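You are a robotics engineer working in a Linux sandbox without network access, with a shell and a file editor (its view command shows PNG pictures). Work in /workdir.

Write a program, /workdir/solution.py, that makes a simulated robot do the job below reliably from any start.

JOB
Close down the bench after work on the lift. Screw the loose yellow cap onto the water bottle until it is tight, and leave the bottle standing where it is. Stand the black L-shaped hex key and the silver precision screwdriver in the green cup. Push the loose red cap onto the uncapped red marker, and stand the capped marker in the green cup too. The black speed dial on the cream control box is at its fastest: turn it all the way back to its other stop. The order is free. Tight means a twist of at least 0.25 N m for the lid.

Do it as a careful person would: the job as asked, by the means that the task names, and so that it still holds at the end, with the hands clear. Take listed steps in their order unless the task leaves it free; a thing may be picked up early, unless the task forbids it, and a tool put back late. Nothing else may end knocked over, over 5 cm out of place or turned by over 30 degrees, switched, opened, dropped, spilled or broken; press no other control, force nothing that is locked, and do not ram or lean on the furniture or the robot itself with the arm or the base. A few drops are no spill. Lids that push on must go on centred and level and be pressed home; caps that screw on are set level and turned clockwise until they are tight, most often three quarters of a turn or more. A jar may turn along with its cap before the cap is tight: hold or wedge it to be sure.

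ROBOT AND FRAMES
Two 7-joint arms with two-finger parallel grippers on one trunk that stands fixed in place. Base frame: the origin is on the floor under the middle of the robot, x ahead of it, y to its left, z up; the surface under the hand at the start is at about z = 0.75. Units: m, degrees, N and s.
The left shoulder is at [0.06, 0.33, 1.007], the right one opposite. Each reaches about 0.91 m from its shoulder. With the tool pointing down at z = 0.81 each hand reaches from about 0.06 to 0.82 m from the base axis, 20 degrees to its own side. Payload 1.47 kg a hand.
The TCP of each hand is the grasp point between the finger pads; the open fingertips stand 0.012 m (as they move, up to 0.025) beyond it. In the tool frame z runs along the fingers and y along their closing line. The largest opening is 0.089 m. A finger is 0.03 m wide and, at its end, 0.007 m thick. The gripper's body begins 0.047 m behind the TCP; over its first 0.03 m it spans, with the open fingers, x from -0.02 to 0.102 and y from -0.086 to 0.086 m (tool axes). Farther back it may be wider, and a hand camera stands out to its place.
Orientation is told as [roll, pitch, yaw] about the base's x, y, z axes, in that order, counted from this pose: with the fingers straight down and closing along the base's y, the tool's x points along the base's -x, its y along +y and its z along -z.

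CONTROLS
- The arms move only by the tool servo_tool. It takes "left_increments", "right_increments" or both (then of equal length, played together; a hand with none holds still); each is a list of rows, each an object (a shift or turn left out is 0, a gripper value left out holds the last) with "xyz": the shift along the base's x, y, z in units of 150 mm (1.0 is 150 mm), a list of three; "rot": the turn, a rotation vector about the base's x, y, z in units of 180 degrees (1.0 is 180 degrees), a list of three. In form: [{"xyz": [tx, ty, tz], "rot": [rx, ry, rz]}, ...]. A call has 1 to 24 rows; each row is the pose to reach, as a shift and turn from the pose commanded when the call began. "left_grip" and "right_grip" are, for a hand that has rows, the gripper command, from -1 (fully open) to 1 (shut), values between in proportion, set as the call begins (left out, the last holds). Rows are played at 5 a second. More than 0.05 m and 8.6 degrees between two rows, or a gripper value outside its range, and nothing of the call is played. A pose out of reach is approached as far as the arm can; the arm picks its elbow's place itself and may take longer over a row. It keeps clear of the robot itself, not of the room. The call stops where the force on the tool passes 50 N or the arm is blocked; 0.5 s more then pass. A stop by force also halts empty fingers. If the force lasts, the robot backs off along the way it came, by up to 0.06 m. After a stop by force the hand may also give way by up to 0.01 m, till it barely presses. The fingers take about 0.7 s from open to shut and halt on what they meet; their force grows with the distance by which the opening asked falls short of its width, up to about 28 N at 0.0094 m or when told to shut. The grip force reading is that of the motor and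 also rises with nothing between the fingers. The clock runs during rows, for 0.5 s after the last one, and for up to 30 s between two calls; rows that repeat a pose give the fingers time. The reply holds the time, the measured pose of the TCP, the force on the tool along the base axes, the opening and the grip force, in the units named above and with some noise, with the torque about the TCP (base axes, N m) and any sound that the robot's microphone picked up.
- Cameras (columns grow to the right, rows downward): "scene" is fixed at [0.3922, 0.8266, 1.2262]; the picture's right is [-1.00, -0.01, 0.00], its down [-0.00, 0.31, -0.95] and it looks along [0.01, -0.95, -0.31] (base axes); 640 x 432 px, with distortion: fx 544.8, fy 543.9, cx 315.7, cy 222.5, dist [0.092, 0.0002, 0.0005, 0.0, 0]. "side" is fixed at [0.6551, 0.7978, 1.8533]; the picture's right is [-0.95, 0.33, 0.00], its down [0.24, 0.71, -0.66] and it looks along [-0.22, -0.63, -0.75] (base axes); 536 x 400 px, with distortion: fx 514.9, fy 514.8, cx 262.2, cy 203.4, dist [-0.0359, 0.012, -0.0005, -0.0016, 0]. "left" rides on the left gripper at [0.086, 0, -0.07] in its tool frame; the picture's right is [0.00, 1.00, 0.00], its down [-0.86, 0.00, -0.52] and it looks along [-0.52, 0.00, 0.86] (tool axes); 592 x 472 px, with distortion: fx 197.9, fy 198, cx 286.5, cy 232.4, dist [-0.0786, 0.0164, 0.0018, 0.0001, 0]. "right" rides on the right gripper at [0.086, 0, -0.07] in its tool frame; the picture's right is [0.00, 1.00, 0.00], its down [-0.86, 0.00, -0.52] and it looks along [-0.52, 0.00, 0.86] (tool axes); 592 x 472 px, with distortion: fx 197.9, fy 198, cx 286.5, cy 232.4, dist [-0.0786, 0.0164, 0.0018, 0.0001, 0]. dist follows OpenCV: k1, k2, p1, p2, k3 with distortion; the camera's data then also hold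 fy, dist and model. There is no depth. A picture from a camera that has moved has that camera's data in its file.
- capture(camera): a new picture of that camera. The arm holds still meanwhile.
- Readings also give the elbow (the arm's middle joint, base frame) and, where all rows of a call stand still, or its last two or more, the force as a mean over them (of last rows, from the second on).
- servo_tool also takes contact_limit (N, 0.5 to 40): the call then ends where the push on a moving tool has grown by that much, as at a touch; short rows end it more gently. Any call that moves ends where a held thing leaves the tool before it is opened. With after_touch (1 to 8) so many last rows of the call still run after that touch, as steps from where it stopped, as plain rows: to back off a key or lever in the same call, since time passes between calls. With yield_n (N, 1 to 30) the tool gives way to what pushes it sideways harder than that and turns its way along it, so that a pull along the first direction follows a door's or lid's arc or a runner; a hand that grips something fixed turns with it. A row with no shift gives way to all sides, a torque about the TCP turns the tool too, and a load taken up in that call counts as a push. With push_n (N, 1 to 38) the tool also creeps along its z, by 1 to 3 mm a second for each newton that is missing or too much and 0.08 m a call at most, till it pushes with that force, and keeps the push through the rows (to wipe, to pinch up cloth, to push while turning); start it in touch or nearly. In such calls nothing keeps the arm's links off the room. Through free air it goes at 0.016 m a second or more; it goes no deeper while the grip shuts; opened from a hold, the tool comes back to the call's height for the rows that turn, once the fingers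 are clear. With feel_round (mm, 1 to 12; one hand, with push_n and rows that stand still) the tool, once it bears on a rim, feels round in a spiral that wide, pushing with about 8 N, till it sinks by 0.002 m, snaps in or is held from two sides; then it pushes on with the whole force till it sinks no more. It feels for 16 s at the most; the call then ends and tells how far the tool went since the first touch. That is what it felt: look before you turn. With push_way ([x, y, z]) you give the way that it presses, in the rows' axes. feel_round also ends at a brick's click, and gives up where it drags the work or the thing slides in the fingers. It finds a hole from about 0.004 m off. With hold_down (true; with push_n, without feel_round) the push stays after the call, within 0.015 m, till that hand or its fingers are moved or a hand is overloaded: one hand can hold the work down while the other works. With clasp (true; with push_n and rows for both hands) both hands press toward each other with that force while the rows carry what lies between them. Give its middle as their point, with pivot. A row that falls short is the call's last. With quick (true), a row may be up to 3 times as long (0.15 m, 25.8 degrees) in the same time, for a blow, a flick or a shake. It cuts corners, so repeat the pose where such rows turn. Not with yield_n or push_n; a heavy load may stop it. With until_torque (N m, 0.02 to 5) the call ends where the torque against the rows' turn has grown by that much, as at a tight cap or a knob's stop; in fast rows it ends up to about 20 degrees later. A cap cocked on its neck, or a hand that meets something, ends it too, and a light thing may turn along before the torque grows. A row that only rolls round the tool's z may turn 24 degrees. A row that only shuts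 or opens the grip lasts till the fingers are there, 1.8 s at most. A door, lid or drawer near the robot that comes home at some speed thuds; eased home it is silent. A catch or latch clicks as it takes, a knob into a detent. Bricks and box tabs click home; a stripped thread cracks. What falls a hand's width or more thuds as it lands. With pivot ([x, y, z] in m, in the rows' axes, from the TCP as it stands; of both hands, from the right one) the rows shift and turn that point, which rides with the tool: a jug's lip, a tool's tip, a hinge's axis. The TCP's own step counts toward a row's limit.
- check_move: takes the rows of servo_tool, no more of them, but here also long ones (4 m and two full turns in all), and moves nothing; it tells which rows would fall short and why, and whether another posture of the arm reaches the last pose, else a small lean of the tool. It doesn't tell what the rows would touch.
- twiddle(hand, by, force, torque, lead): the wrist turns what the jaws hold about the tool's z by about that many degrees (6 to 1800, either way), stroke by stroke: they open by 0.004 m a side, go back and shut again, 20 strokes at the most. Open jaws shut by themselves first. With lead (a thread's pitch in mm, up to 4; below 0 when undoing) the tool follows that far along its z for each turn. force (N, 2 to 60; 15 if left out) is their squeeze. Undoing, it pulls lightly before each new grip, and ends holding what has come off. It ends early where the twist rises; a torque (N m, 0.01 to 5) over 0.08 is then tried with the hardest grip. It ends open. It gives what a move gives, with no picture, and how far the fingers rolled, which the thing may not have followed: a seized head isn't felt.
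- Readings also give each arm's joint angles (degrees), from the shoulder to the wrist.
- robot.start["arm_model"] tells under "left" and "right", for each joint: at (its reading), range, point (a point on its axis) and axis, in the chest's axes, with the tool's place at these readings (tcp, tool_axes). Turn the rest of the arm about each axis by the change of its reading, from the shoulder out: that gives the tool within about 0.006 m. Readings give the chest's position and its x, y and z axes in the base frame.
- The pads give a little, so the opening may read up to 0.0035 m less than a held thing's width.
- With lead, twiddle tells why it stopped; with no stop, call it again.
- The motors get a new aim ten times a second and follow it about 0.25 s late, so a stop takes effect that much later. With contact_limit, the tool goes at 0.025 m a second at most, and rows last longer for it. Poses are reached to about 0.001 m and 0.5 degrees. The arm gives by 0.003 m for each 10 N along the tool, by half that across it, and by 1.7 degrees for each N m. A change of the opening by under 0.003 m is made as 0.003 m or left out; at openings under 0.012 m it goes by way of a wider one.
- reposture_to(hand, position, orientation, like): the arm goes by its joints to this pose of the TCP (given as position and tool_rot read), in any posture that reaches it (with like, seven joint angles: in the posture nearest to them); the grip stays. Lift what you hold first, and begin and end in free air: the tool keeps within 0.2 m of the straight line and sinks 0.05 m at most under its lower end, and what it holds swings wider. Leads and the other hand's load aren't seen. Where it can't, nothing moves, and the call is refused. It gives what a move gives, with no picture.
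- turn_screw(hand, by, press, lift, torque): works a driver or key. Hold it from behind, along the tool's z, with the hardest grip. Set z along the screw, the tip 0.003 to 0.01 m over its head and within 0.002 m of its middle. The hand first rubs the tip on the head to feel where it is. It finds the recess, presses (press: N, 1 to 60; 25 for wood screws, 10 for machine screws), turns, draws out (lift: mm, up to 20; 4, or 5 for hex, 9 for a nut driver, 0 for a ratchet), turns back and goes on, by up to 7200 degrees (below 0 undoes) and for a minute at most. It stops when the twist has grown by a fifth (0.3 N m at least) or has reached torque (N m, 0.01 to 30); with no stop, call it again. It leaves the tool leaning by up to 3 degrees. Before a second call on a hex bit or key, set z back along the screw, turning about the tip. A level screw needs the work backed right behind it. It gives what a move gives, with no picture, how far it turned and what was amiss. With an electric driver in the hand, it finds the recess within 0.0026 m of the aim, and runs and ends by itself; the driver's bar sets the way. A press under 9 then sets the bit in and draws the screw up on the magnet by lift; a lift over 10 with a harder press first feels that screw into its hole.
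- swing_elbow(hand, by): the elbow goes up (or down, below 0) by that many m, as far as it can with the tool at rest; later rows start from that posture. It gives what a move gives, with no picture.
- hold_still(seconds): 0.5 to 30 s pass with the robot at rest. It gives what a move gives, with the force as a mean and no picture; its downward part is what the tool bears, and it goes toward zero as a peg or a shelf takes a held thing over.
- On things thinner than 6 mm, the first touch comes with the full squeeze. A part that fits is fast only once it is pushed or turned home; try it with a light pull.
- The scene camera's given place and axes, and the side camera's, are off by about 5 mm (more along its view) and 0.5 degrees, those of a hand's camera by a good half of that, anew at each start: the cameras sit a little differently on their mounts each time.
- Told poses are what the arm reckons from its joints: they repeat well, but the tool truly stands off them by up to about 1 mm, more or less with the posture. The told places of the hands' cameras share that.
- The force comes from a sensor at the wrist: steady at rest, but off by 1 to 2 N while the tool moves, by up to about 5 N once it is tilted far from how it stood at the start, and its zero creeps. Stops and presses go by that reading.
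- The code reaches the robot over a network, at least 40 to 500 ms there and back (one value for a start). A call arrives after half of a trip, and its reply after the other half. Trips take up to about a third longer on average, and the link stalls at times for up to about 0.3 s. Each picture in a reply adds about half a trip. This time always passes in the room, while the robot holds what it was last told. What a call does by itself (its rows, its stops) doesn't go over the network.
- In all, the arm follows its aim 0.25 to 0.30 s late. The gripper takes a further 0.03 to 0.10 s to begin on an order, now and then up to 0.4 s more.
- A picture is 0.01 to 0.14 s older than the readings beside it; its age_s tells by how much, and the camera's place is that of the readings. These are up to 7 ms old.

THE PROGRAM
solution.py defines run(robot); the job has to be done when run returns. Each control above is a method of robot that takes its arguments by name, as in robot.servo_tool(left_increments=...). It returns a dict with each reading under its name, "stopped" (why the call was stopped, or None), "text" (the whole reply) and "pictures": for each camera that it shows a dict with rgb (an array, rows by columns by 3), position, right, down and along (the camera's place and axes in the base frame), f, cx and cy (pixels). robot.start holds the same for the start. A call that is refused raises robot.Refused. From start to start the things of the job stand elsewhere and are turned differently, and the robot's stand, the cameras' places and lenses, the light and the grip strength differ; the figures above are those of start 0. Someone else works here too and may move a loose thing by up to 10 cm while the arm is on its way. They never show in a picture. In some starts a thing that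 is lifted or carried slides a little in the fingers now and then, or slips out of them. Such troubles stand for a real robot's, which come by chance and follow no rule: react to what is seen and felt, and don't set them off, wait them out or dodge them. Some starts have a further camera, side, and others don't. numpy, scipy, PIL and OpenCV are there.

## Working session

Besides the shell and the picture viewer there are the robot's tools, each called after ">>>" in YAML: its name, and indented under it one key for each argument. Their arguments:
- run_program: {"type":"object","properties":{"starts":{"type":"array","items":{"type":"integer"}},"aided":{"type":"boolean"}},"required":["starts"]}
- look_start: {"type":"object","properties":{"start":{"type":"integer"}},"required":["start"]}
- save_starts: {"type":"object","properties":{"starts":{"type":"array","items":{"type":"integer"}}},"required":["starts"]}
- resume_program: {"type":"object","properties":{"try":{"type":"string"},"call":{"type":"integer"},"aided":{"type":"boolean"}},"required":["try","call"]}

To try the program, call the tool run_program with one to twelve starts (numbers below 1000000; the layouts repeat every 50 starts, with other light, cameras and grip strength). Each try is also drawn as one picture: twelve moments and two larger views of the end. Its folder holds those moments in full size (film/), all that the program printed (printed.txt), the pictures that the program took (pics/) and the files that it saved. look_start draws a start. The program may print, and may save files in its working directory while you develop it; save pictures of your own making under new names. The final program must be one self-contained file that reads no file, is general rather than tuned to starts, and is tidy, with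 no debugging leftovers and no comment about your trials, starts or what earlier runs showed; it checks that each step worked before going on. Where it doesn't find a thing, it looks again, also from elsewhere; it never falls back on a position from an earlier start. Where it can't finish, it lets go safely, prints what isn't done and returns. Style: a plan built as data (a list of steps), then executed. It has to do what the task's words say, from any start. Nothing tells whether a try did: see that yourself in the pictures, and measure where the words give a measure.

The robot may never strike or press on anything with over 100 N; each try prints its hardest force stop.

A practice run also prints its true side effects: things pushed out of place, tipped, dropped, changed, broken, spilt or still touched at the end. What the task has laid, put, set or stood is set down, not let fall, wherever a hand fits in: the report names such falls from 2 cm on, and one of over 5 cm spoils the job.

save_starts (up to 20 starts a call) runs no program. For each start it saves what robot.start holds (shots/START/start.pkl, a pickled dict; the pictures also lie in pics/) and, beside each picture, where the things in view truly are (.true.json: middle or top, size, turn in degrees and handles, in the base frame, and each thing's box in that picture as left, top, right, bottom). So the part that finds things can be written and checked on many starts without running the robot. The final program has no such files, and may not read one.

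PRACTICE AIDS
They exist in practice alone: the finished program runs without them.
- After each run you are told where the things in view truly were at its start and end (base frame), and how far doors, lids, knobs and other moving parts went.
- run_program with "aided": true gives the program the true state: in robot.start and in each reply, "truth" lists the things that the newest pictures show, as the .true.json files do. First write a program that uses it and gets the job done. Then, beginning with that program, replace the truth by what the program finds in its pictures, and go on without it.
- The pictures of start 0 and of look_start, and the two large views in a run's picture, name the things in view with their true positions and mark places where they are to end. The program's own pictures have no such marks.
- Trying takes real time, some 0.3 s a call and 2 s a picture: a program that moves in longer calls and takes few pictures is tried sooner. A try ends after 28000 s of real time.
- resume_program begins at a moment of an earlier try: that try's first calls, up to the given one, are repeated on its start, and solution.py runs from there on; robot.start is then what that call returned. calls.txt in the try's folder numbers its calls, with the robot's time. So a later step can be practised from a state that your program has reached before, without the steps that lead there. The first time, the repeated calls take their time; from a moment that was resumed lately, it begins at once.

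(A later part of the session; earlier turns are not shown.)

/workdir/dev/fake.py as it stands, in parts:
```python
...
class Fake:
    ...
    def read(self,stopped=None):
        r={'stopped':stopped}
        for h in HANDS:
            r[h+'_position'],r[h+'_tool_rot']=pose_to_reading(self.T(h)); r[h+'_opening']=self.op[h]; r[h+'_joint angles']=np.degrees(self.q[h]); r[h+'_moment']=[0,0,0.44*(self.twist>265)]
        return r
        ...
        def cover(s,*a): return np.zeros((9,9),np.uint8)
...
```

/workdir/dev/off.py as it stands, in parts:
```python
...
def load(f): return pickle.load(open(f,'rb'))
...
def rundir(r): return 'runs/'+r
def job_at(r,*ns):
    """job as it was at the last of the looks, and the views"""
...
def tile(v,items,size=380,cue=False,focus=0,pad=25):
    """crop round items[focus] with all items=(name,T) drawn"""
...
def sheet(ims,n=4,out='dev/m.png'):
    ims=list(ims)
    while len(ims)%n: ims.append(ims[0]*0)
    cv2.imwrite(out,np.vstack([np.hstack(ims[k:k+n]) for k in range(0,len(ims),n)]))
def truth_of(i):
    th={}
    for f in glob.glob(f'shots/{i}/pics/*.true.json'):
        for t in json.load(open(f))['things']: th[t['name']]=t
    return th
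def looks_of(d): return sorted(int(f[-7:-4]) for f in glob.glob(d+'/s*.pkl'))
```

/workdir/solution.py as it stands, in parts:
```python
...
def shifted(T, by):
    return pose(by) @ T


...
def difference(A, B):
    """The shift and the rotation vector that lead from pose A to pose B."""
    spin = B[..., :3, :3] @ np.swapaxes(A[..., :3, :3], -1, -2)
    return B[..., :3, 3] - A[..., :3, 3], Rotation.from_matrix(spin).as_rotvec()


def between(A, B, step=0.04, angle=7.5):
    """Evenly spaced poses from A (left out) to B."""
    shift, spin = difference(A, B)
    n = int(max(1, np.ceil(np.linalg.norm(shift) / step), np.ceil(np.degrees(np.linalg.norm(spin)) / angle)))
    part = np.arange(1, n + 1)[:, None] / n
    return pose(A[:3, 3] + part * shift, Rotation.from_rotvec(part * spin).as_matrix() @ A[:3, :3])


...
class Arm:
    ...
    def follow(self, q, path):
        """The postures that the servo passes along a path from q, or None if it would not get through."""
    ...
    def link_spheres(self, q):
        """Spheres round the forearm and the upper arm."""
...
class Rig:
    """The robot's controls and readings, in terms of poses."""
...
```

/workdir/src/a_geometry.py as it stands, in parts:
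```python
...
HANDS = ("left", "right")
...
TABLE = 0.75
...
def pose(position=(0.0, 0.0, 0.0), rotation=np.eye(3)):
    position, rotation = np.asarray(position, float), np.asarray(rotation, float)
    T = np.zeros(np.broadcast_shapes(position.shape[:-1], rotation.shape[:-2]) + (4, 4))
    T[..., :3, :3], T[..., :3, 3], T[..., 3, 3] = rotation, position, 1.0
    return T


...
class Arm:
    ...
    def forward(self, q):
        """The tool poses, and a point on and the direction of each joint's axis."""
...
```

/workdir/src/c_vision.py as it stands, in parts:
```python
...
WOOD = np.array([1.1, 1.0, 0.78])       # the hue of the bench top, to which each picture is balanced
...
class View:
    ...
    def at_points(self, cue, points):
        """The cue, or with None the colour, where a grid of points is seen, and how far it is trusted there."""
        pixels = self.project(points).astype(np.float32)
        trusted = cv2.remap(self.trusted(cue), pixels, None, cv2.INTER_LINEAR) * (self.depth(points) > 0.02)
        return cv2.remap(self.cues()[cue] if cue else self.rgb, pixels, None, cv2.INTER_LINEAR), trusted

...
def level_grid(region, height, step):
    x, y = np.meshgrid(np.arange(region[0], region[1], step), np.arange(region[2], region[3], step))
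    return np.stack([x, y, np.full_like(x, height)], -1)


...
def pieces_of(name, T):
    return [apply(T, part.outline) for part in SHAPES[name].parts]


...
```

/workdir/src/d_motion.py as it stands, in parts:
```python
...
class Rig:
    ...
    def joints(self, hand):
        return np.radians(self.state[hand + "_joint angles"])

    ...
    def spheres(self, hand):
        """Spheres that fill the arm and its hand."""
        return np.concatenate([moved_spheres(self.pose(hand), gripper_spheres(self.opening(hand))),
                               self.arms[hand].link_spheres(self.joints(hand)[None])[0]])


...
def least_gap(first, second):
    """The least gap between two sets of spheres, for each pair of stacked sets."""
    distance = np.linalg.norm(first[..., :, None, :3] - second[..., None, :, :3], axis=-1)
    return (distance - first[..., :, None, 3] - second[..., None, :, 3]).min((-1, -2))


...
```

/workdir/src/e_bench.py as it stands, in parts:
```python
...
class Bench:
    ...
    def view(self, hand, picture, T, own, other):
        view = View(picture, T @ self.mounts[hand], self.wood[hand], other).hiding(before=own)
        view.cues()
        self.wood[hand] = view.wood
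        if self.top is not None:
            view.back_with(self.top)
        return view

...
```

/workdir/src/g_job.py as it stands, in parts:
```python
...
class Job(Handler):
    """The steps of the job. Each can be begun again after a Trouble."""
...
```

```bash
cd /workdir && W=170 dev/L 018_start2 "." 150; cat dev/exp_head.py | head -30
```

```text
  0     0 survey
 10    27   found cup at [567.0, 241.0, 800.0] err [-0.2, 0.2, 0.0] tilt 0/0
 10    27   found box at [744.0, 99.0, 804.0] err [1.8, 2.2, -0.0] head 5.6 dialyaw 70.0
 10    27   found bottle at [382.0, -78.0, 856.0] err [0.2, -1.4, 0.5] tilt 0/0
 10    27   found marker at [450.0, 100.0, 759.0] err [1.2, -0.1, 0.0] dyaw 0.4
 10    27   found lid at [650.0, -100.0, 756.0] err [0.2, -0.2, 0.5] tilt 0/0
 10    27   found cap at [370.0, 260.0, 773.0] err [-0.1, -0.8, 0.0] tilt 0/0
 10    27   found screwdriver at [486.0, -107.0, 758.0] err [0.3, -2.3, -0.5] dyaw 0.8
 10    27   found key at [473.0, 398.0, 753.0] err [-1.8, 0.1, 0.8] dyaw 0.5
 10    27 close_bottle
 10    27  take lid
 12    46   close_in right lid
 13    46    refit lid at [650.0, -101.0, 756.0] err [-0.2, -1.0, 0.5] tilt 0/0
 16    50    refit lid None (true [0.65, -0.1, 0.756])
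 17    51   survey
 21    58     found cup at [567.0, 241.0, 800.0] err [-0.2, 0.2, 0.0] tilt 0/0
 21    58     found box at [744.0, 99.0, 804.0] err [1.8, 2.2, -0.0] head 5.6 dialyaw 70.0
 21    58     found bottle at [382.0, -78.0, 856.0] err [0.2, -1.4, 0.5] tilt 0/0
 21    58     found marker at [450.0, 100.0, 759.0] err [1.2, -0.1, 0.0] dyaw 0.4
 21    58     found lid at [643.0, -108.0, 766.0] err [-7.2, -8.1, 10.0] dyaw 111.8
 21    58     found cap at [370.0, 260.0, 773.0] err [-0.1, -0.8, 0.0] tilt 0/0
 21    58     found screwdriver at [486.0, -107.0, 758.0] err [0.3, -2.3, -0.5] dyaw 0.8
 21    58     found key at [473.0, 398.0, 753.0] err [-1.8, 0.1, 0.8] dyaw 0.5
 21    58   take lid
 23    67    close_in right lid
 24    67     refit lid at [650.0, -100.0, 756.0] err [-0.4, -0.2, 0.5] tilt 0/0
 27    75    close_in right lid
 28    75     refit lid at [650.0, -99.0, 756.0] err [-0.0, 1.1, 0.5] tilt 0/0
 31    79     refit lid at [650.0, -98.0, 756.0] err [0.2, 1.7, 0.5] tilt 0/0
 34    84      . r 1 rows {'right_grip': 1.0} -> [649.8, -99.0, 780.0] op 31.3 F [-0.2, -0.1, 0.0] M [0.02, -0.03, 0.0] None  []
 35    85   set_down right
 38    94      . r 16 rows {'contact_limit': 3.0} -> [587.1, -292.8, 780.0] op 31.3 F [0.2, -0.4, 0.7] M [0.05, -0.01, 0.0] stopped in row 16 (right hand): the forc  []
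 41    97    refit lid at [587.0, -293.0, 756.0] err [0.9, 0.3, 0.5] tilt 0/0
 42   103   close_in right lid
 43   103    refit lid at [586.0, -292.0, 756.0] err [-0.2, 1.4, 0.5] tilt 0/0
 46   106    refit lid at [586.0, -291.0, 756.0] err [-0.3, 2.0, 0.5] tilt 0/0
 49   111     . r 1 rows {'right_grip': 1.0} -> [585.8, -291.2, 779.5] op 31.6 F [0.1, -0.2, 0.1] M [0.03, 0.0, 0.0] None  []
 50   113  hold_bottle left
 52   121     . l 3 rows {'left_grip': -1.0} -> [304.2, -103.0, 1006.9] op 88.8 F [-0.1, -0.5, -0.2] M [-0.03, -0.07, 0.08] None  ['row 2 (row 2: the arm would meet the o
 52   121   TROUBLE the left hand did not get through: it fell short
 52   121  TROUBLE the left hand did not get through: it fell short
 52   121 recover
 52   121 close_bottle
 52   121  hold_bottle left
 53   124     . l 6 rows {'left_grip': -1.0} -> [304.2, -102.9, 1007.0] op 88.8 F [-0.1, -0.4, -0.1] M [-0.03, -0.06, 0.07] None  ['row 3 (row 3: the arm would meet the o
 53   124   TROUBLE the left hand did not get through: it fell short
 53   124  TROUBLE the left hand did not get through: it fell short
 53   124 recover
 53   124 close_bottle
 53   124  hold_bottle left
 55   127   neck at [381.0, -78.0, 856.0] err [-0.6, -0.6, 0.5] tilt 0/0
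 57   132   neck at [380.0, -77.0, 856.0] err [-1.9, 0.4, 0.5] tilt 0/0
 60   138     . l 1 rows {'left_grip': 1.0} -> [373.6, -78.7, 875.9] op 59.9 F [-0.6, -0.9, -0.1] M [0.0, -0.09, 0.11] None  []
 60   138  seat_lid right
 63   142   neck at [381.0, -76.0, 856.0] err [-1.2, 1.2, -0.5] tilt 0/0
 63   142   load lid match 0.84 at [380.0, -77.0, 991.0] err [-0.7, 1.6, -0.4] tilt 1/0 grip [-0.2, 0.0, 30.1] [0.02, 0.0, -1.0]
 66   145   load lid match 0.80 at [381.0, -76.0, 973.0] err [-0.3, 1.1, -0.1] tilt 0/1 grip [-0.2, -0.3, 30.1] [0.02, 0.01, -1.0]
 68   149     . r 13 rows {'contact_limit': 3.0} -> [381.0, -75.6, 986.1] op 31.6 F [0.1, 0.0, 0.4] M [-0.01, 0.13, 0.0] stopped in row 12 (right hand): the forc  []
 68   149   sits True [-0.1, 0.4, 206.0] tilt 0.3
 70   149   load lid match 0.79 at [381.0, -75.0, 962.0] err [-0.8, 2.0, -1.0] tilt 1/0 grip [-0.0, 0.2, 30.7] [0.03, 0.01, -1.0]
 70   149   sits True [0.3, 0.8, 205.5] tilt 0.7
 72   150  lid on neck None (true [0.382, -0.077, 0.963])
 72   150  TROUBLE the lid is not on the neck
 72   150 recover
 73   150  lid on neck None (true [0.382, -0.077, 0.963])
 75   154 close_bottle
 75   154  survey
 83   175     . repost l None [1.0, -0.0, -1.0, 0.0, 0.0, -0.0, -0.0]
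 87   181     . repost r None [-0.0, 0.0, 0.0, -1.0, 0.0, 0.0, -0.0]
 93   193    found cup at [567.0, 241.0, 800.0] err [-0.2, 0.2, 0.0] tilt 0/0
 93   193    found box at [744.0, 99.0, 804.0] err [1.8, 2.2, -0.0] head 5.6 dialyaw 70.0
 93   193    found bottle at [381.0, -76.0, 856.0] err [-2.2, 1.2, 0.5] tilt 0/0
 93   193    found marker at [450.0, 100.0, 759.0] err [1.2, -0.1, 0.0] dyaw 0.4
 93   193    found lid at [478.0, 91.0, 766.0] err [95.4, 167.6, -197.0] dyaw 141.6
 93   193    found cap at [370.0, 260.0, 773.0] err [-0.1, -0.8, 0.0] tilt 0/0
 93   193    found screwdriver at [486.0, -107.0, 758.0] err [0.3, -2.3, -0.5] dyaw 0.8
 93   193    found key at [473.0, 398.0, 753.0] err [-1.8, 0.1, 0.8] dyaw 0.5
 93   193  take lid
 93   193   find_mouth lid
 97   209    refit lid None (true [0.383, -0.077, 0.963])
102   228 Traceback (most recent call last):
  File "solution.py", line 2175, in run
    try: _run(robot)
         ~~~~^^^^^^^
  File "solution.py", line 2063, in run
    if attempt(step.title, getattr(job, step.action), *step.arguments):
       ~~~~~~~^^^^^^^^^^^^^^^^^^^^^^^^^^^^^^^^^^^^^^^^^^^^^^^^^^^^^^^^
  File "solution.py", line 2049, in attempt
    action(*arguments)
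    ~~~~~~^^^^^^^^^^^^
  File "solution.py", line 2135, in w
    try: r = f(s, *a, **k)
             ~^^^^^^^^^^^^
  File "solution.py", line 1702, in close_bottle
    self.take("lid", [hand], lambda _, grip: 0.3 * space.merits(self.seats(grip, 0.0)).max())
    ~~~~~~~~~^^^^^^^^^^^^^^^^^^^^^^^^^^^^^^^^^^^^^^^^^^^^^^^^^^^^^^^^^^^^^^^^^^^^^^^^^^^^^^^^
  File "solution.py", line 2135, in w
    try: r = f(s, *a, **k)
             ~^^^^^^^^^^^^
  File "solution.py", line 1441, in take
    self.find_mouth(name, free)
    ~~~~~~~~~~~~~~~^^^^^^^^^^^^
  File "solution.py", line 2135, in w
    try: r = f(s, *a, **k)
             ~^^^^^^^^^^^^
  File "solution.py", line 1427, in find_mouth
    if view and self.refit(name, [view]) is not None:
                ~~~~~~~~~~^^^^^^^^^^^^^^
  File "solution.py", line 2135, in w
    try: r = f(s, *a, **k)
             ~^^^^^^^^^^^^
  File "solution.py", line 1105, in refit
    views, last = self.without_others(views, name, *beside), self.things.pop(name)
                                                             ~~~~~~~~~~~~~~~^^^^^^
KeyError: 'lid'

102   228 END wall 167 cpu 28


def _lay(n,t):
    c=np.array([t['centre'][0],t['centre'][1],0.]); y=t.get('yaw',0); R=SHAPES[n].rests[0]
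    if n=='key':
        for R in SHAPES[n].rests:
            T=shifted(turn(Z,y+180)@R,c+0.045*heading(y)-0.0155*heading(y+90))
            if T[:3,0]@heading(y+90)>0: return T
    if n=='marker': return shifted(turn(Z,y+90)@R,c-0.059*heading(y+90))
    if n=='screwdriver': return shifted(turn(Z,y)@R,c-0.0865*heading(y))
    if n=='box': return shifted(turn(Z,6.)@R,c+(0,0.0027,0))
    return shifted(R,c)
_TN = {'cup': 'plastic cup', 'bottle': 'water bottle', 'box': 'speed dial', 'lid': 'lid','marker': 'permanent marker', 'cap': 'marker cap','screwdriver': 'precision screwdriver', 'key': 'hex key'}
def from_truth(job,truth):
    th={t['name']:t for t in truth}
    for n,k in _TN.items():
        if k in th and not job.carrier(n): job.things[n]=_lay(n,th[k])
    return th
def mm(v): return np.round(np.asarray(v)*1000,1).tolist()
```

```bash
cd /workdir && ls shots | tr '\n' ' '; ls runs | tail -30 | tr '\n' ' '; cat > dev/t1.py <<'EOF'
exec(open('dev/off.py').read())
ims=[]
for r,ns in (('018_start2',(13,16,18,28,31,43,46,62,63,69,70,72)),):
    for n in ns:
        try: job,(v,)=job_at(r,n)
        except Exception as e: print(n,e); continue
        t=job.truth['lid']; T=pose(np.array(t['centre'])-0.0065*Z)
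        m=v.cover(pieces_of('lid',T))>0; m=cv2.erode(m.astype(np.uint8),np.ones((3,3)))>0
        m&=v.seen>0
        bal=v.rgb/(v.wood/WOOD)
        if m.sum()==0: print(n,'none'); continue
        px=bal[m]; q=(px[:,2]+8)/(px[:,:2].min(1)+8)
        print(n,'wood',np.round(v.wood,2),'med',np.median(px,0).round(),'b/g pct',np.percentile(q,[5,25,50,75,95]).round(2),'r/g',np.percentile(px[:,0]/px[:,1],[5,50,95]).round(2))
        ims+=[tile(v,[('lid',T)],size=240,pad=30)]
sheet(ims,6)
EOF
python dev/t1.py
```

```text
0 1 10 11 12 13 14 15 16 17 18 19 2 20 21 22 23 24 25 26 27 28 29 3 4 5 6 7 8 9 003_start0 004_start0 005_start0 006_start0 007_start0 008_start0 009_start0 010_start0 011_start0 012_start0 013_start0 014_start1 014_start2 014_start3 014_start4 015_start10 015_start11 015_start12 015_start5 015_start6 015_start7 015_start8 015_start9 016_start0 017_start0 017_start1 018_start0 018_start2 13 wood [1.11 1.   0.81] med [229. 188.  81.] b/g pct [0.3  0.41 0.46 0.49 0.58] r/g [1.17 1.23 1.35]
16 wood [1.11 1.   0.81] med [230. 188.  90.] b/g pct [0.29 0.41 0.52 0.56 0.68] r/g [1.1  1.23 1.35]
18 [Errno 2] No such file or directory: 'runs/018_start2/s018.pkl'
28 wood [1.12 1.   0.79] med [233. 186.  62.] b/g pct [0.27 0.32 0.37 0.4  0.47] r/g [1.17 1.24 1.27]
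31 wood [1.12 1.   0.79] med [212. 167.  44.] b/g pct [0.23 0.27 0.29 0.33 0.5 ] r/g [1.17 1.26 1.28]
43 wood [1.11 1.   0.79] med [244. 194.  60.] b/g pct [0.26 0.3  0.34 0.37 0.49] r/g [1.12 1.25 1.27]
46 wood [1.12 1.   0.79] med [197. 155.  38.] b/g pct [0.23 0.25 0.27 0.32 0.52] r/g [1.19 1.27 1.29]
62 wood [1.12 1.   0.79] med [137. 106.  31.] b/g pct [0.23 0.27 0.32 0.36 0.63] r/g [1.19 1.3  1.33]
63 wood [1.01 1.   0.82] med [74. 51.  9.] b/g pct [0.23 0.28 0.33 0.43 0.96] r/g [1.04 1.45 1.55]
69 wood [1.12 1.   0.79] med [134. 103.  30.] b/g pct [0.23 0.28 0.31 0.36 0.68] r/g [1.16 1.3  1.33]
70 wood [1.   1.   0.82] med [36. 34. 32.] b/g pct [0.39 0.93 0.96 0.98 0.98] r/g [1.03 1.06 1.34]
72 wood [1.01 1.   0.82] med [33. 31. 29.] b/g pct [0.37 0.93 0.96 0.98 0.98] r/g [1.02 1.06 1.34]
```

View /workdir/dev/m.png

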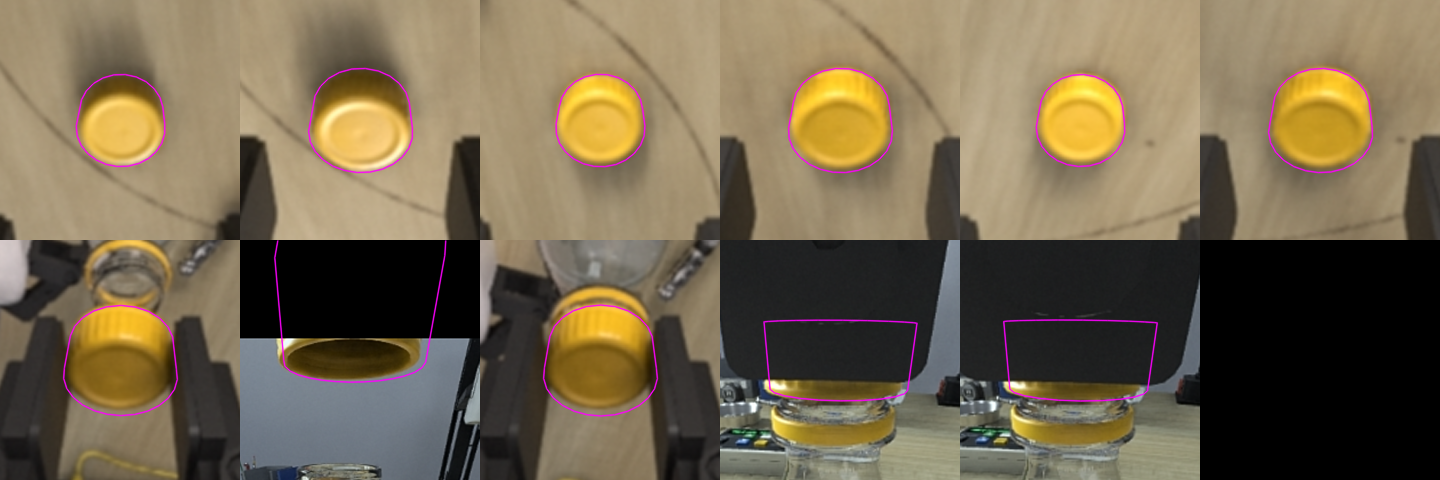

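```bash
cd /workdir && cat > dev/t1.py <<'EOF'
exec(open('dev/off.py').read())
for i in range(30):
    s=load(f'shots/{i}/start.pkl')
    class R: start=s
    job=Job(R); th=truth_of(i); out=[]
    for st in job.first_stances:
        v=job.view(*st); bal=v.rgb/(v.wood/WOOD)
        lid=th['lid']['centre']; dx,dy=lid[0]-0.65,lid[1]+0.1
        g=level_grid((0.38+dx,0.68+dx,-0.4+dy,0.2+dy),TABLE,0.002)
        cols,seen=v.at_points(None,g); ok=seen>0.99
        for t in th.values():
            if 'centre' in t: ok&=np.linalg.norm(g[...,:2]-t['centre'][:2],axis=-1)>0.1
        px=cols[ok]/(v.wood/WOOD)
        q=(px[:,2]+8)/(px[:,:2].min(1)+8)
        T=pose(np.array(lid)-0.0065*Z); m=cv2.erode(v.cover(pieces_of('lid',T)),np.ones((3,3)))>0; p=bal[m&(v.seen>0)]
        ql=(p[:,2]+8)/(p[:,:2].min(1)+8)
        out.append('wood %s lid %s'%(np.percentile(q,[0.2,1,5,50]).round(2) if len(q) else None,np.percentile(ql,[25,50,75]).round(2) if len(ql) else None))
    print(i,*out)
EOF
python dev/t1.py
```

```text
0 wood [0.76 0.76 0.77 0.79] lid [0.9  0.9  0.91] wood [0.76 0.76 0.77 0.79] lid [0.27 0.32 0.39]Traceback (most recent call last):
  File "/workdir/dev/t1.py", line 8, in <module>
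    lid=th['lid']['centre']; dx,dy=lid[0]-0.65,lid[1]+0.1
        ~~^^^^^^^
KeyError: 'lid'
```

```bash
cd /workdir && sed -i "s/lid=th\['lid'\]\['centre'\];/lid=th.get('lid',{'centre':[0.65,-0.1,0.756]})['centre'];/" dev/t1.py && python dev/t1.py
```

```text
0 wood [0.76 0.76 0.77 0.79] lid [0.9  0.9  0.91] wood [0.76 0.76 0.77 0.79] lid [0.27 0.32 0.39]
1 wood [0.45 0.54 0.76 0.78] lid [0.76 0.76 0.79] wood [0.74 0.76 0.76 0.78] lid [0.86 1.04 1.09]
2 wood [0.29 0.54 0.77 0.8 ] lid [0.28 0.34 0.47] wood [0.3  0.56 0.76 0.78] lid [0.29 0.33 0.47]
3 wood [0.48 0.74 0.76 0.78] lid [0.78 0.79 0.79] wood [0.32 0.73 0.76 0.78] lid [0.77 0.78 0.79]
4 wood [0.57 0.63 0.76 0.79] lid [0.77 0.78 0.85] wood [0.64 0.73 0.76 0.79] lid [0.77 0.8  1.02]
5 wood [0.35 0.53 0.74 0.79] lid [0.78 0.79 0.8 ] wood [0.28 0.45 0.76 0.79] lid [0.79 0.79 0.8 ]
6 wood [0.3  0.48 0.76 0.78] lid [0.78 0.79 0.79] wood [0.33 0.51 0.75 0.78] lid [0.78 0.79 0.79]
7 wood [0.35 0.53 0.76 0.79] lid [0.79 0.79 0.79] wood [0.41 0.66 0.77 0.79] lid [0.79 0.79 0.79]
8 wood [0.75 0.76 0.77 0.78] lid [0.36 0.39 0.53] wood [0.75 0.76 0.77 0.78] lid [0.37 0.41 0.54]
9 wood [0.27 0.37 0.76 0.78] lid [0.78 0.79 0.79] wood [0.29 0.45 0.76 0.79] lid [0.79 0.8  0.8 ]
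10 wood [0.75 0.76 0.77 0.79] lid [0.9  0.91 0.92] wood [0.76 0.76 0.77 0.79] lid [0.3  0.35 0.43]
11 wood [0.42 0.74 0.76 0.78] lid [0.79 0.8  0.81] wood [0.34 0.72 0.76 0.78] lid [0.78 0.78 0.79]
12 wood [0.59 0.68 0.77 0.79] lid [0.3  0.34 0.44] wood [0.75 0.76 0.76 0.79] lid [0.32 0.38 0.43]
13 wood [0.27 0.39 0.74 0.77] lid [0.78 0.78 0.79] wood [0.29 0.47 0.74 0.77] lid [0.78 0.78 0.79]
14 wood [0.6  0.67 0.77 0.79] lid [0.34 0.39 0.51] wood [0.76 0.77 0.78 0.79] lid [0.31 0.35 0.44]
15 wood [0.26 0.47 0.76 0.79] lid [0.79 0.8  0.8 ] wood [0.26 0.51 0.76 0.78] lid [0.79 0.79 0.8 ]
16 wood [0.76 0.76 0.77 0.8 ] lid [0.78 0.78 0.9 ] wood [0.76 0.76 0.77 0.79] lid [0.81 0.86 0.88]
17 wood [0.76 0.76 0.77 0.8 ] lid [0.89 0.9  0.9 ] wood [0.75 0.76 0.76 0.79] lid [0.76 0.77 0.87]
18 wood [0.75 0.76 0.76 0.78] lid [0.31 0.35 0.48] wood [0.74 0.75 0.76 0.78] lid [0.27 0.34 0.47]
19 wood [0.57 0.75 0.75 0.78] lid [0.76 0.79 0.98] wood [0.63 0.72 0.75 0.78] lid [0.76 0.83 0.88]
20 wood [0.76 0.76 0.77 0.78] lid [0.32 0.39 0.5 ] wood [0.75 0.76 0.77 0.78] lid [0.3  0.34 0.38]
21 wood [0.3  0.44 0.75 0.78] lid [0.78 0.79 0.79] wood [0.33 0.48 0.75 0.78] lid [0.78 0.79 0.79]
22 wood [0.31 0.54 0.76 0.79] lid [0.79 0.8  0.82] wood [0.37 0.7  0.76 0.79] lid [0.78 0.78 0.79]
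23 wood [0.75 0.76 0.76 0.79] lid [0.91 0.92 0.93] wood [0.74 0.75 0.76 0.79] lid [0.77 0.77 0.85]
24 wood [0.3  0.54 0.77 0.79] lid [0.78 0.79 0.8 ] wood [0.31 0.62 0.77 0.79] lid [0.78 0.79 0.79]
25 wood [0.5  0.59 0.75 0.79] lid [0.77 0.77 0.78] wood [0.73 0.74 0.76 0.78] lid [0.76 0.77 0.77]
26 wood [0.31 0.45 0.77 0.79] lid None wood [0.31 0.51 0.76 0.79] lid [0.78 0.78 0.79]
27 wood [0.49 0.57 0.77 0.79] lid [0.3  0.33 0.39] wood [0.75 0.76 0.77 0.79] lid [0.26 0.31 0.38]
28 wood [0.75 0.76 0.77 0.79] lid None wood [0.76 0.76 0.77 0.79] lid [0.76 0.77 0.78]
29 wood [0.36 0.72 0.76 0.78] lid [0.78 0.79 0.79] wood [0.31 0.47 0.76 0.78] lid [0.78 0.78 0.79]
```

```bash
cd /workdir && cat > dev/t1.py <<'EOF'
exec(open('dev/off.py').read())
for r in ('018_start2','018_start0','017_start1'):
    o={h:[] for h in HANDS}
    for n in looks_of('runs/'+r):
        d=load(rundir(r)+'/s%03d.pkl'%n)
        job,(v,)=job_at(r,n); o[d['stance'][0]].append('%d:%.2f/%.2f'%(n,v.wood[0],v.wood[2]))
    for h in HANDS: print(r,h,*o[h])
EOF
python dev/t1.py; sed -n 1,200p dev/fake.py
```

```text
018_start2 left 0:1.01/0.83 3:1.01/0.82 8:1.01/0.83 19:1.01/0.82 55:1.01/0.82 57:1.01/0.82 63:1.01/0.82 66:1.01/0.82 70:1.00/0.82 72:1.01/0.82 73:1.01/0.82 78:1.01/0.82 85:1.01/0.83 91:1.01/0.82 97:1.01/0.83
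018_start2 right 6:1.11/0.81 10:1.11/0.80 13:1.11/0.81 16:1.11/0.81 21:1.11/0.81 24:1.11/0.79 28:1.12/0.79 31:1.12/0.79 37:1.11/0.81 41:1.11/0.81 43:1.11/0.79 46:1.12/0.79 62:1.12/0.79 65:1.12/0.79 69:1.12/0.79 81:1.11/0.81 89:1.11/0.80 93:1.11/0.80 102:1.11/0.81 900:1.11/0.80
018_start0 left 0:1.09/0.80 3:1.11/0.79 8:1.09/0.80 24:1.09/0.80 26:1.09/0.79 33:1.09/0.81 36:1.09/0.81 39:1.09/0.81 44:1.09/0.81 46:1.09/0.81 58:1.09/0.80 66:1.11/0.79 96:1.09/0.80 99:1.09/0.81 106:1.09/0.81 110:1.08/0.82 116:1.09/0.80 129:1.10/0.79 132:1.10/0.79 142:1.09/0.80 145:1.09/0.80 150:1.09/0.80 156:1.09/0.81 161:1.09/0.82 167:1.09/0.80
018_start0 right 6:1.10/0.80 10:1.11/0.80 13:1.12/0.78 16:1.12/0.77 32:1.11/0.79 35:1.11/0.79 38:1.11/0.79 43:1.11/0.79 71:1.11/0.79 74:1.12/0.78 83:1.10/0.80 87:1.09/0.81 92:1.11/0.80 119:1.12/0.79 122:1.12/0.78 141:1.13/0.78 144:1.12/0.78 149:1.12/0.78 900:1.11/0.79
017_start1 left 0:1.12/0.78 3:1.12/0.78 8:1.12/0.77 23:1.11/0.77 25:1.10/0.78 32:1.10/0.78 35:1.10/0.78 40:1.10/0.78 43:1.10/0.78 46:1.10/0.78 51:1.10/0.78 54:1.10/0.78 57:1.10/0.78 60:1.10/0.78 65:1.10/0.78 73:1.11/0.78 75:1.10/0.78 82:1.09/0.79 85:1.09/0.80 90:1.09/0.79 93:1.09/0.79 96:1.09/0.80 101:1.09/0.79 104:1.09/0.79 107:1.09/0.79 112:1.09/0.79 118:1.11/0.78 120:1.10/0.78 127:1.09/0.79 130:1.09/0.79 133:1.09/0.79 138:1.09/0.79 141:1.09/0.79 144:1.09/0.79 147:1.09/0.79 152:1.09/0.79 155:1.09/0.79 158:1.09/0.79 163:1.09/0.79 169:1.11/0.78 171:1.10/0.78 178:1.09/0.80 181:1.09/0.80 184:1.09/0.80 189:1.09/0.80 192:1.09/0.80 195:1.09/0.80 200:1.09/0.79 203:1.09/0.80 206:1.09/0.80 211:1.09/0.80 235:1.12/0.78 238:1.12/0.78 250:1.12/0.77 263:1.11/0.77 266:1.09/0.79 278:1.11/0.77 281:1.11/0.77 293:1.11/0.77 296:1.11/0.77 299:1.11/0.78 302:1.09/0.80 316:1.11/0.77 319:1.10/0.78 331:1.11/0.77 334:1.11/0.77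 337:1.11/0.78 365:1.12/0.77 368:1.12/0.77 378:1.12/0.77 381:1.12/0.77 386:1.12/0.77 389:1.12/0.77 392:1.12/0.77 397:1.11/0.78 400:1.12/0.77 403:1.11/0.78 406:1.11/0.78 411:1.11/0.78 417:1.11/0.77 420:1.11/0.77 425:1.11/0.77 428:1.11/0.77 431:1.11/0.77 434:1.11/0.77 439:1.11/0.77 446:1.11/0.78 450:1.11/0.78 454:1.12/0.77 456:1.12/0.78 460:1.11/0.77 466:1.12/0.77 470:1.12/0.77 474:1.12/0.78 478:1.11/0.78 495:1.12/0.77 503:1.12/0.77 511:1.12/0.77 533:1.11/0.78 535:1.10/0.78 537:1.11/0.77 539:1.11/0.78 546:1.10/0.79 549:1.10/0.79 552:1.10/0.79 557:1.10/0.79 560:1.10/0.79 563:1.10/0.79 568:1.10/0.79 570:1.10/0.79 600:1.11/0.78 603:1.11/0.79 606:1.11/0.78 609:1.10/0.78 618:1.11/0.78 621:1.11/0.78 625:1.10/0.79 628:1.09/0.81 631:1.08/0.85 636:1.11/0.78 641:1.09/0.80 644:1.09/0.80 648:1.11/0.78 652:1.08/0.84 655:1.11/0.78 661:1.11/0.78 664:1.11/0.78 667:1.11/0.78 676:1.11/0.78 680:1.10/0.79 685:1.11/0.78 688:1.11/0.78 692:1.11/0.77 695:1.12/0.78 700:1.11/0.79 703:1.11/0.77 707:1.11/0.78 710:1.11/0.78 714:1.11/0.78 717:1.11/0.78 720:1.11/0.78 724:1.08/0.83 727:1.11/0.78 733:1.11/0.78 736:1.11/0.78 739:1.10/0.78 743:1.10/0.80
017_start1 right 6:1.11/0.80 10:1.11/0.79 13:1.11/0.79 16:1.11/0.79 31:1.11/0.78 34:1.11/0.79 39:1.11/0.79 42:1.11/0.79 45:1.11/0.79 50:1.11/0.79 53:1.11/0.79 56:1.11/0.78 59:1.11/0.79 64:1.11/0.79 81:1.11/0.78 84:1.11/0.78 89:1.11/0.78 92:1.11/0.78 95:1.11/0.78 100:1.12/0.78 103:1.11/0.78 106:1.12/0.78 111:1.12/0.78 126:1.11/0.79 129:1.11/0.79 132:1.11/0.79 137:1.11/0.79 140:1.11/0.79 143:1.11/0.79 146:1.11/0.79 151:1.11/0.79 154:1.11/0.79 157:1.11/0.79 162:1.11/0.79 177:1.12/0.78 180:1.12/0.78 183:1.12/0.78 188:1.12/0.78 191:1.11/0.78 194:1.11/0.78 199:1.12/0.78 202:1.11/0.78 205:1.11/0.78 210:1.11/0.78 218:1.11/0.78 222:1.11/0.78 224:1.12/0.77 232:1.12/0.77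 252:1.11/0.80 256:1.11/0.81 272:1.11/0.80 287:1.11/0.81 310:1.11/0.81 325:1.11/0.81 343:1.11/0.80 348:1.11/0.79 354:1.12/0.78 357:1.12/0.78 377:1.13/0.77 380:1.13/0.77 385:1.13/0.76 388:1.13/0.77 391:1.13/0.76 396:1.13/0.77 399:1.13/0.77 402:1.13/0.76 405:1.13/0.76 410:1.13/0.76 416:1.12/0.78 419:1.12/0.78 424:1.12/0.78 427:1.11/0.78 430:1.12/0.78 433:1.12/0.77 438:1.11/0.78 458:1.11/0.80 464:1.11/0.79 468:1.11/0.79 472:1.11/0.80 476:1.10/0.79 480:1.11/0.79 483:1.11/0.78 486:1.10/0.79 493:1.11/0.81 501:1.11/0.81 509:1.11/0.81 516:1.10/0.83 521:1.11/0.78 523:1.11/0.78 526:1.11/0.78 545:1.11/0.79 548:1.11/0.79 551:1.11/0.79 556:1.11/0.79 559:1.11/0.79 562:1.11/0.79 567:1.11/0.79 585:1.11/0.81 589:1.11/0.78 592:1.11/0.79 595:1.10/0.80 638:1.11/0.80 657:1.11/0.80 697:1.11/0.80 729:1.11/0.80 900:1.11/0.79
"""Kinematic stand-in for the robot, with true poses in place of pictures: tests the planning only."""
import sys,pickle,json,glob,time,traceback
exec(''.join(open(f).read() for f in sorted(glob.glob('src/[a-z]_*.py'))))
S0=pickle.load(open('shots/0/start.pkl','rb'))
def truth_of(i):
    th={}
    for f in glob.glob(f'shots/{i}/pics/*.true.json'):
        for t in json.load(open(f))['things']: th[t['name']]=t
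    return th
def lay(n,c,y,rest=0):
    c=np.array([c[0],c[1],0.]); R=SHAPES[n].rests[rest]
    if n=='key':
        T=shifted(turn(Z,y+180)@R,c+0.045*heading(y)-0.0155*heading(y+90))
        return T if rest or T[:3,0]@heading(y+90)>0 else lay(n,c,y,1)
    if n=='marker': return shifted(turn(Z,y+90)@R,c-0.059*heading(y+90))
    if n=='screwdriver': return shifted(turn(Z,y)@R,c-0.0865*heading(y))
    if n=='box': return shifted(turn(Z,6.)@R,c+(0,0.0027,0))
    return shifted(R,c)
def layout(i):
    rng=np.random.default_rng(i)
    if i<30:
        th=truth_of(i); off=np.array(th['marker cap']['centre'][:2])-(0.37,0.261)
    else: off=np.array([rng.choice([-.05,0,.05]),rng.choice([0,-.05,-.1])])
    W={n:lay(n,np.array(p)+off,-90) for n,p in dict(marker=(.449,.1),cap=(.37,.261),lid=(.65,-.1),box=(.742,.097)).items()}
    clutter=np.concatenate([block('',(x+off[0]-.024,x+off[0]+.024),(y+off[1]-.024,y+off[1]+.024),(TABLE+.015,TABLE+h)).spheres[:,:3] for x,y,h in((.65,.3,.075),(.73,.315,.09),(.81,.3,.11))])
    if i<30:
        for n,t in dict(cup='plastic cup',bottle='water bottle',key='hex key',screwdriver='precision screwdriver').items(): W[n]=lay(n,th[t]['centre'],th[t]['yaw'])
    else:
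        for n,(x0,x1,y0,y1),g in(('bottle',(.36,.58,-.22,.24),.03),('cup',(.4,.6,-.1,.35),.026),('key',(.34,.58,.02,.52),.025),('screwdriver',(.35,.6,-.38,-.08),.025)):
            while True:
                T=lay(n,rng.uniform((x0,y0),(x1,y1))+off,rng.uniform(-180,180))
                pts=np.concatenate([apply(V,SHAPES[m].spheres[:,:3]) for m,V in W.items()]+[clutter])[:,:2]
                if cKDTree(pts).query(apply(T,SHAPES[n].spheres[:,:3])[:,:2])[0].min()>g+0.008: break
            W[n]=T
    return W,clutter
class Fake:
    class Refused(Exception): pass
    def __init__(self):
        self.start=dict(S0); self.arms={h:Arm(S0,h) for h in HANDS}; self.q={h:np.radians(S0[h+'_joint angles']) for h in HANDS}
        self.op={h:FULL_OPEN for h in HANDS}; self.n=self.rows=0; self.width=0; self.twist=0; self.start.update(self.read()); self.worst=0
    def T(self,h): return self.arms[h].forward(self.q[h][None])[0][0]
    def read(self,stopped=None):
        r={'stopped':stopped}
        for h in HANDS:
            r[h+'_position'],r[h+'_tool_rot']=pose_to_reading(self.T(h)); r[h+'_opening']=self.op[h]; r[h+'_joint angles']=np.degrees(self.q[h]); r[h+'_moment']=[0,0,0.44*(self.twist>265)]
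        return r
    def capture(self,camera): return {'pictures':S0['pictures']}
    def hold_still(self,seconds): return self.read()
    def reposture_to(self,hand,position,orientation,like): self.q[hand]=np.radians(like); self.jumps=getattr(self,'jumps',0)+1; return self.read()
    def servo_tool(self,**k):
        self.n+=1; h='left' if 'left_increments' in k else 'right'; T0=last=self.T(h); arm=self.arms[h]
        if h+'_grip' in k: self.op[h]=(1-k[h+'_grip'])/2*FULL_OPEN or self.width
        for row in k[h+'_increments']:
            T=pose(T0[:3,3]+0.15*np.array(row['xyz']),Rotation.from_rotvec(np.pi*np.array(row['rot'])).as_matrix()@T0[:3,:3]); self.rows+=1
            a,b=difference(last,T); assert np.linalg.norm(a)<0.05 and np.degrees(np.linalg.norm(b))<8.6,('row too long',a,b); last=T
            q,e=arm.approach(self.q[h][None],T[None],4); self.q[h]=np.clip(q[0],arm.low,arm.high)
            err=np.linalg.norm(difference(self.T(h),T)[0])+.3*np.linalg.norm(difference(self.T(h),T)[1])
            if err>0.003 and not self.worst: self.worst=1; print('   SHORT',h,np.degrees(q[0]).round(),[f.name for f in traceback.extract_stack()[3:-2]])
            if 'push_n' in k and 'until_torque' in k:
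                self.twist+=8
                if self.twist>265: return self.read('torque')
        return self.read()
def stub(robot,W,clutter,log):
    def survey(s):
        if s.top is None:
            s.first_views=None; s.lookout_stances(LOOKOUTS[0]); s.lookout_stances(LOOKOUTS[1]); s.top=np.array([(W['cap'][0,3]-.07,-1),(1.2,-1),(1.2,1),(W['cap'][0,3]-.07,1)]); s.things=dict(W); s.clutter=clutter
    Bench.survey=survey; Bench.stance=lambda s,h,p:None; Bench.look=lambda s,h:1; Bench.refit=lambda s,n,v,*a:s.things[n]; Bench.notice_changes=lambda *a:0
    Bench.refit_load=lambda *a:1.0; Job.refit_bottle=lambda s,v:s.things['bottle']; Bench.without_others=lambda s,v,*a:v
    Job.lid_on_neck=lambda s:s.things.get('lid'); Job.sits_well=lambda s,T:True
    def rd(s,h): s.nd=getattr(s,'nd',0)+1; s.dial=s.dial if s.nd<2 else 35; return True
    Job.read_dial=rd; robot.start['heard']='snap'; Job.push_cap=lambda s,m,c,feel:s.shift(c,-0.036*s.carried(m)[:3,2]) or True
    Job.look_at_cap=lambda s,m,c,afresh:(s.carried(m),s.carried(c)); Job.find_in_cup=lambda s,n,*a:(1.0,s.in_cup[n])
    class V:
        def cover(s,*a): return np.zeros((9,9),np.uint8)
    Bench.look=lambda s,h:V(); globals()['cup_evidence']=lambda *a:np.zeros((2,9,9))
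    g=globals(); g['match_of']=lambda *a:1.0; g['refine']=lambda sh,T,*a,**k:T
    def wrap(cls,name,before=None,after=None):
        f=ORIG.setdefault(name,getattr(cls,name))
        def w(s,*a,**k):
            if before: before(s,*a)
            r=f(s,*a,**k)
            if after: after(s,r,*a)
            return r
        setattr(cls,name,w)
    def setw(w): robot.width=w
    wrap(Handler,'close_in',lambda s,h,n,g:setw(WIDTHS[n]),lambda s,r,h,n,g:log.append('%s:%s%d/%.0f'%(n[:4],h[0],np.degrees(np.arccos(min(1,-s.rig.pose(h)[2,2]))),1e3*s.space(h,[n]).hand_gaps(s.rig.pose(h)))))
    wrap(Job,'hold_bottle',lambda *a:setw(0.062),lambda s,r,h:log.append('hold:%s%d'%(h[0],bearing(s.rig.pose(h)[:3,2]))))
    wrap(Job,'grip_lid',lambda *a:setw(0.032),lambda *a:log.append('+')); wrap(Handler,'set_down',lambda s,h,*a:log.append('RELAY'))
    wrap(Job,'dial_strokes',None,lambda s,r,h:len(r[0]) and log.append('dial:%s%d,%d'%(h[0],np.degrees(np.arccos(-r[0][0,0,2,2])),r[2][0])))
    wrap(Job,'aim_over_cup',None,lambda s,r,h,*a:r is not None and log.append('cup:%s%d/%.0f'%(h[0],np.degrees(np.arccos(-r[2,2])),1e3*s.space(h,loaded=False,opening=s.rig.opening(h)+.01).hand_gaps(r))))
    wrap(Bench,'watch',None,lambda s,r,*a:r is None and log.append('NOWATCH'))
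ORIG={}
if __name__=='__main__':
    import io,contextlib
    for i in eval(sys.argv[1]):
        W,clutter=layout(i); robot=Fake(); log=[]; stub(robot,W,clutter,log); t0=time.time(); out=io.StringIO()
        with contextlib.redirect_stdout(out): run(robot)
        print(i,'%.0fs %dc %dr %dj'%(time.time()-t0,robot.n,robot.rows,getattr(robot,'jumps',0)),' '.join(log))
        for l in dict.fromkeys(out.getvalue().splitlines()):
            if not l.startswith('done'): print('    ',l)
        sys.stdout.flush()
```

```bash
cd /workdir && sed -n 48,56p runs/018_start2/calls.txt | cut -c1-600; ls runs/018_start2 | head -20; cat > dev/t1.py <<'EOF'
exec(open('dev/off.py').read())
job,(v,)=job_at('018_start2',55)
np.set_printoptions(precision=3,suppress=True)
for h in HANDS:
    print(h,job.rig.pose(h)[:3].round(3).tolist(),job.rig.state[h+'_joint angles'],job.rig.state[h+'_elbow'])
    print(job.rig.arms[h].forward(job.rig.joints(h)[None])[1][0])
print(least_gap(job.rig.spheres('left'),job.rig.spheres('right')))
EOF
python dev/t1.py
```

```text
48 110.2 s servo_tool
49 111.3 s servo_tool
50 112.9 s servo_tool
51 119.9 s servo_tool
52 120.9 s servo_tool
53 123.5 s servo_tool
54 126.7 s servo_tool
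55 126.7 s capture
56 131.6 s servo_tool
calls.txt
clutter.pkl
film
film.png
log.txt
o000.jpg
o003.jpg
o006.jpg
o008.jpg
o010.jpg
o013.jpg
o016.jpg
o019.jpg
o021.jpg
o024.jpg
o028.jpg
o031.jpg
o037.jpg
o041.jpg
o043.jpg
left [[0.077, 0.259, 0.963, 0.303], [0.021, -0.966, 0.258, -0.1], [0.997, 0.0, -0.08, 0.981]] [51.0, 29.2, 45.7, 115.6, -87.0, 113.3, 141.5] [0.1409, 0.1701, 1.2449]
[[ 0.06   0.33   1.007]
 [ 0.06   0.33   1.007]
 [ 0.15   0.219  1.263]
 [ 0.141  0.171  1.245]
 [ 0.058 -0.116  1.06 ]
 [ 0.058 -0.116  1.06 ]
 [ 0.159 -0.138  0.993]]
right [[-0.316, 0.949, -0.002, 0.585], [0.949, 0.316, -0.001, -0.291], [0.0, -0.002, -1.0, 0.85]] [-33.8, 24.5, 41.6, 112.4, -20.9, 50.8, -89.7] [0.21, -0.3891, 1.2569]
[[ 0.06  -0.33   1.007]
 [ 0.06  -0.33   1.007]
 [ 0.161 -0.397  1.274]
 [ 0.21  -0.388  1.257]
 [ 0.513 -0.315  1.096]
 [ 0.513 -0.315  1.096]
 [ 0.585 -0.29   0.999]]
0.07633356734124824
```

```bash
cd /workdir && cat src/[a-z]_*.py > solution.py && cat >> solution.py <<'EOF'

def run(robot):
    import time
    rig = Rig(robot); h='left'
    print({k:v for k,v in robot.start.items() if 'joint' in k or 'position' in k})
    T=rig.pose(h)
    for dy in (0,-0.04,-0.08,-0.12):
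        goal=shifted(T,(0,dy-0.001,-0.03))
        path=between(T,goal)
        rows=[{"xyz": (s / 0.15).tolist(), "rot": (r / np.pi).tolist()} for s, r in zip(*difference(T, path))]
        t0=time.time(); r=robot.check_move(left_increments=rows)
        print(dy,round(time.time()-t0,2),{k:v for k,v in r.items() if k not in('pictures',)})
        q=rig.arms[h].follow(rig.joints(h),path)
        if q is not None:
            L=rig.arms[h].link_spheres(q)
            print(' gaps',[round(float(least_gap(l,rig.spheres('right'))),3) for l in L],'wrist',L[:,0,:3].round(3).tolist())
EOF
```

```text
(no output)
```

>>> resume_program:
  try: "018_start2"
  call: 52

```text
start 2: the program ran to its end; ended at 121 s after 4 calls; force stops 0; side effects: water/cap is still touched; picture: runs/019_start2/film.png
truly, at the start (base frame, m): water bottle middle [0.382, -0.077, 0.856], turned 35.0 degrees; hex key middle [0.475, 0.398, 0.752], turned -35.0 degrees; plastic cup middle [0.567, 0.241, 0.8], turned -118.0 degrees; permanent marker middle [0.449, 0.1, 0.759], turned -90.0 degrees; precision screwdriver middle [0.486, -0.105, 0.759], turned 73.0 degrees; speed dial middle [0.742, 0.097, 0.804], turned to 70.0 degrees (shut 0.0, open 70.0); marker cap middle [0.37, 0.261, 0.773], turned -90.0 degrees
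truly, at the end (base frame, m): water bottle middle [0.382, -0.077, 0.856], turned 35.0 degrees; hex key middle [0.475, 0.398, 0.752], turned -35.0 degrees; plastic cup middle [0.567, 0.241, 0.8], turned -118.0 degrees; permanent marker middle [0.449, 0.1, 0.759], turned -90.0 degrees; precision screwdriver middle [0.486, -0.105, 0.759], turned 73.0 degrees; speed dial middle [0.742, 0.097, 0.804], turned to 70.0 degrees (shut 0.0, open 70.0); lid middle [0.586, -0.293, 0.827], turned 173.0 degrees; usb stick middle [0.614, -0.017, 0.754], turned -20.0 degrees; network plug middle [0.434, -0.558, 0.762], turned -174.0 degrees; backtick key middle [0.503, -0.59, 0.774], slid to -0.0 (shut 0.0, open 0.002); tab key middle [0.485, -0.597, 0.774], slid to -0.0 (shut 0.0, open 0.002); one key middle [0.505, -0.609, 0.774], slid to -0.0 (shut 0.0, open 0.002); caps key middle [0.467, -0.601, 0.774], slid to -0.0 (shut 0.0, open 0.002); q key middle [0.488, -0.62, 0.774], slid to -0.0 (shut 0.0, open 0.002); shift key middle [0.449, -0.608, 0.774], slid to -0.0 (shut 0.0, open 0.002); two key middle [0.508, -0.627, 0.774], slid to -0.0 (shut 0.0, open 0.002)
truly, parts that move: speed dial turns from 0 (shut) to 70 (open) degrees: 70 at the start, 70 to 70 on the way, 70 at the end; power switch turns from 0 (shut) to 20 (open) degrees: 20 at the start, 20 to 20 on the way, 20 at the end; down button slides from 0 (shut) to 3 (open) mm: -0 at the start, -0 to -0 on the way, -0 at the end; probe button slides from 0 (shut) to 3 (open) mm: -0 at the start, -0 to -0 on the way, -0 at the end; up button slides from 0 (shut) to 3 (open) mm: -0 at the start, -0 to -0 on the way, -0 at the end; ctrl key slides from 0 (shut) to 2 (open) mm: -0 at the start, -0 to -0 on the way, -0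 at the end; backtick key slides from 0 (shut) to 2 (open) mm: -0 at the start, -0 to -0 on the way, -0 at the end; tab key slides from 0 (shut) to 2 (open) mm: -0 at the start, -0 to -0 on the way, -0 at the end
]}
0 0.12 {'stopped': None, 'text': 'left hand would fall short: row 1 (row 1: the arm would meet the other arm; short by 0.03 m and 0.0 degrees; no clear posture reaches the last pose from here; it does with the tool turned by [4.0, -14.0, 0.0] degrees about the base axes)', 'left hand would fall short': 'row 1 (row 1: the arm would meet the other arm; short by 0.03 m and 0.0 degrees; no clear posture reaches the last pose from here; it does with the tool turned by [4.0, -14.0, 0.0] degrees about the base axes)'}
 gaps [0.091] wrist [[0.059, -0.132, 1.053]]
-0.04 0.21 {'stopped': None, 'text': 'left hand would fall short: row 1, 2 (row 1: the arm would meet the other arm; short by 0.025 m and 0.0 degrees; no clear posture reaches the last pose from here; it does with the tool turned by [3.0, -10.0, -11.0] degrees about the base axes)', 'left hand would fall short': 'row 1, 2 (row 1: the arm would meet the other arm; short by 0.025 m and 0.0 degrees; no clear posture reaches the last pose from here; it does with the tool turned by [3.0, -10.0, -11.0] degrees about the base axes)'}
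 gaps [0.075, 0.056] wrist [[0.058, -0.148, 1.065], [0.058, -0.169, 1.05]]
-0.08 0.25 {'stopped': None, 'text': 'left hand would fall short: row 1, 2, 3 (row 1: the arm would meet the other arm; short by 0.029 m and 0.0 degrees; no clear posture reaches the last pose from here; it does with the tool turned by [5.0, -21.0, -21.0] degrees about the base axes)', 'left hand would fall short': 'row 1, 2, 3 (row 1: the arm would meet the other arm; short by 0.029 m and 0.0 degrees; no clear posture reaches the last pose from here; it does with the tool turned by [5.0, -21.0, -21.0] degrees about the base axes)'}
 gaps [0.07, 0.045, 0.023] wrist [[0.057, -0.154, 1.069], [0.057, -0.179, 1.058], [0.056, -0.205, 1.046]]
-0.12 0.55 {'stopped': None, 'text': 'left hand would fall short: row 1, 2, 3, 4 (row 1: the arm would meet the other arm; short by 0.031 m and 0.0 degrees; no clear posture reaches the last pose from here; it does with the tool turned by [5.0, -21.0, -21.0] degrees about the base axes)', 'left hand would fall short': 'row 1, 2, 3, 4 (row 1: the arm would meet the other arm; short by 0.031 m and 0.0 degrees; no clear posture reaches the last pose from here; it does with the tool turned by [5.0, -21.0, -21.0] degrees about the base axes)'}
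 gaps [0.067, 0.04, 0.014, -0.009] wrist [[0.057, -0.157, 1.071], [0.056, -0.185, 1.062], [0.055, -0.213, 1.052], [0.054, -0.24, 1.041]]
```

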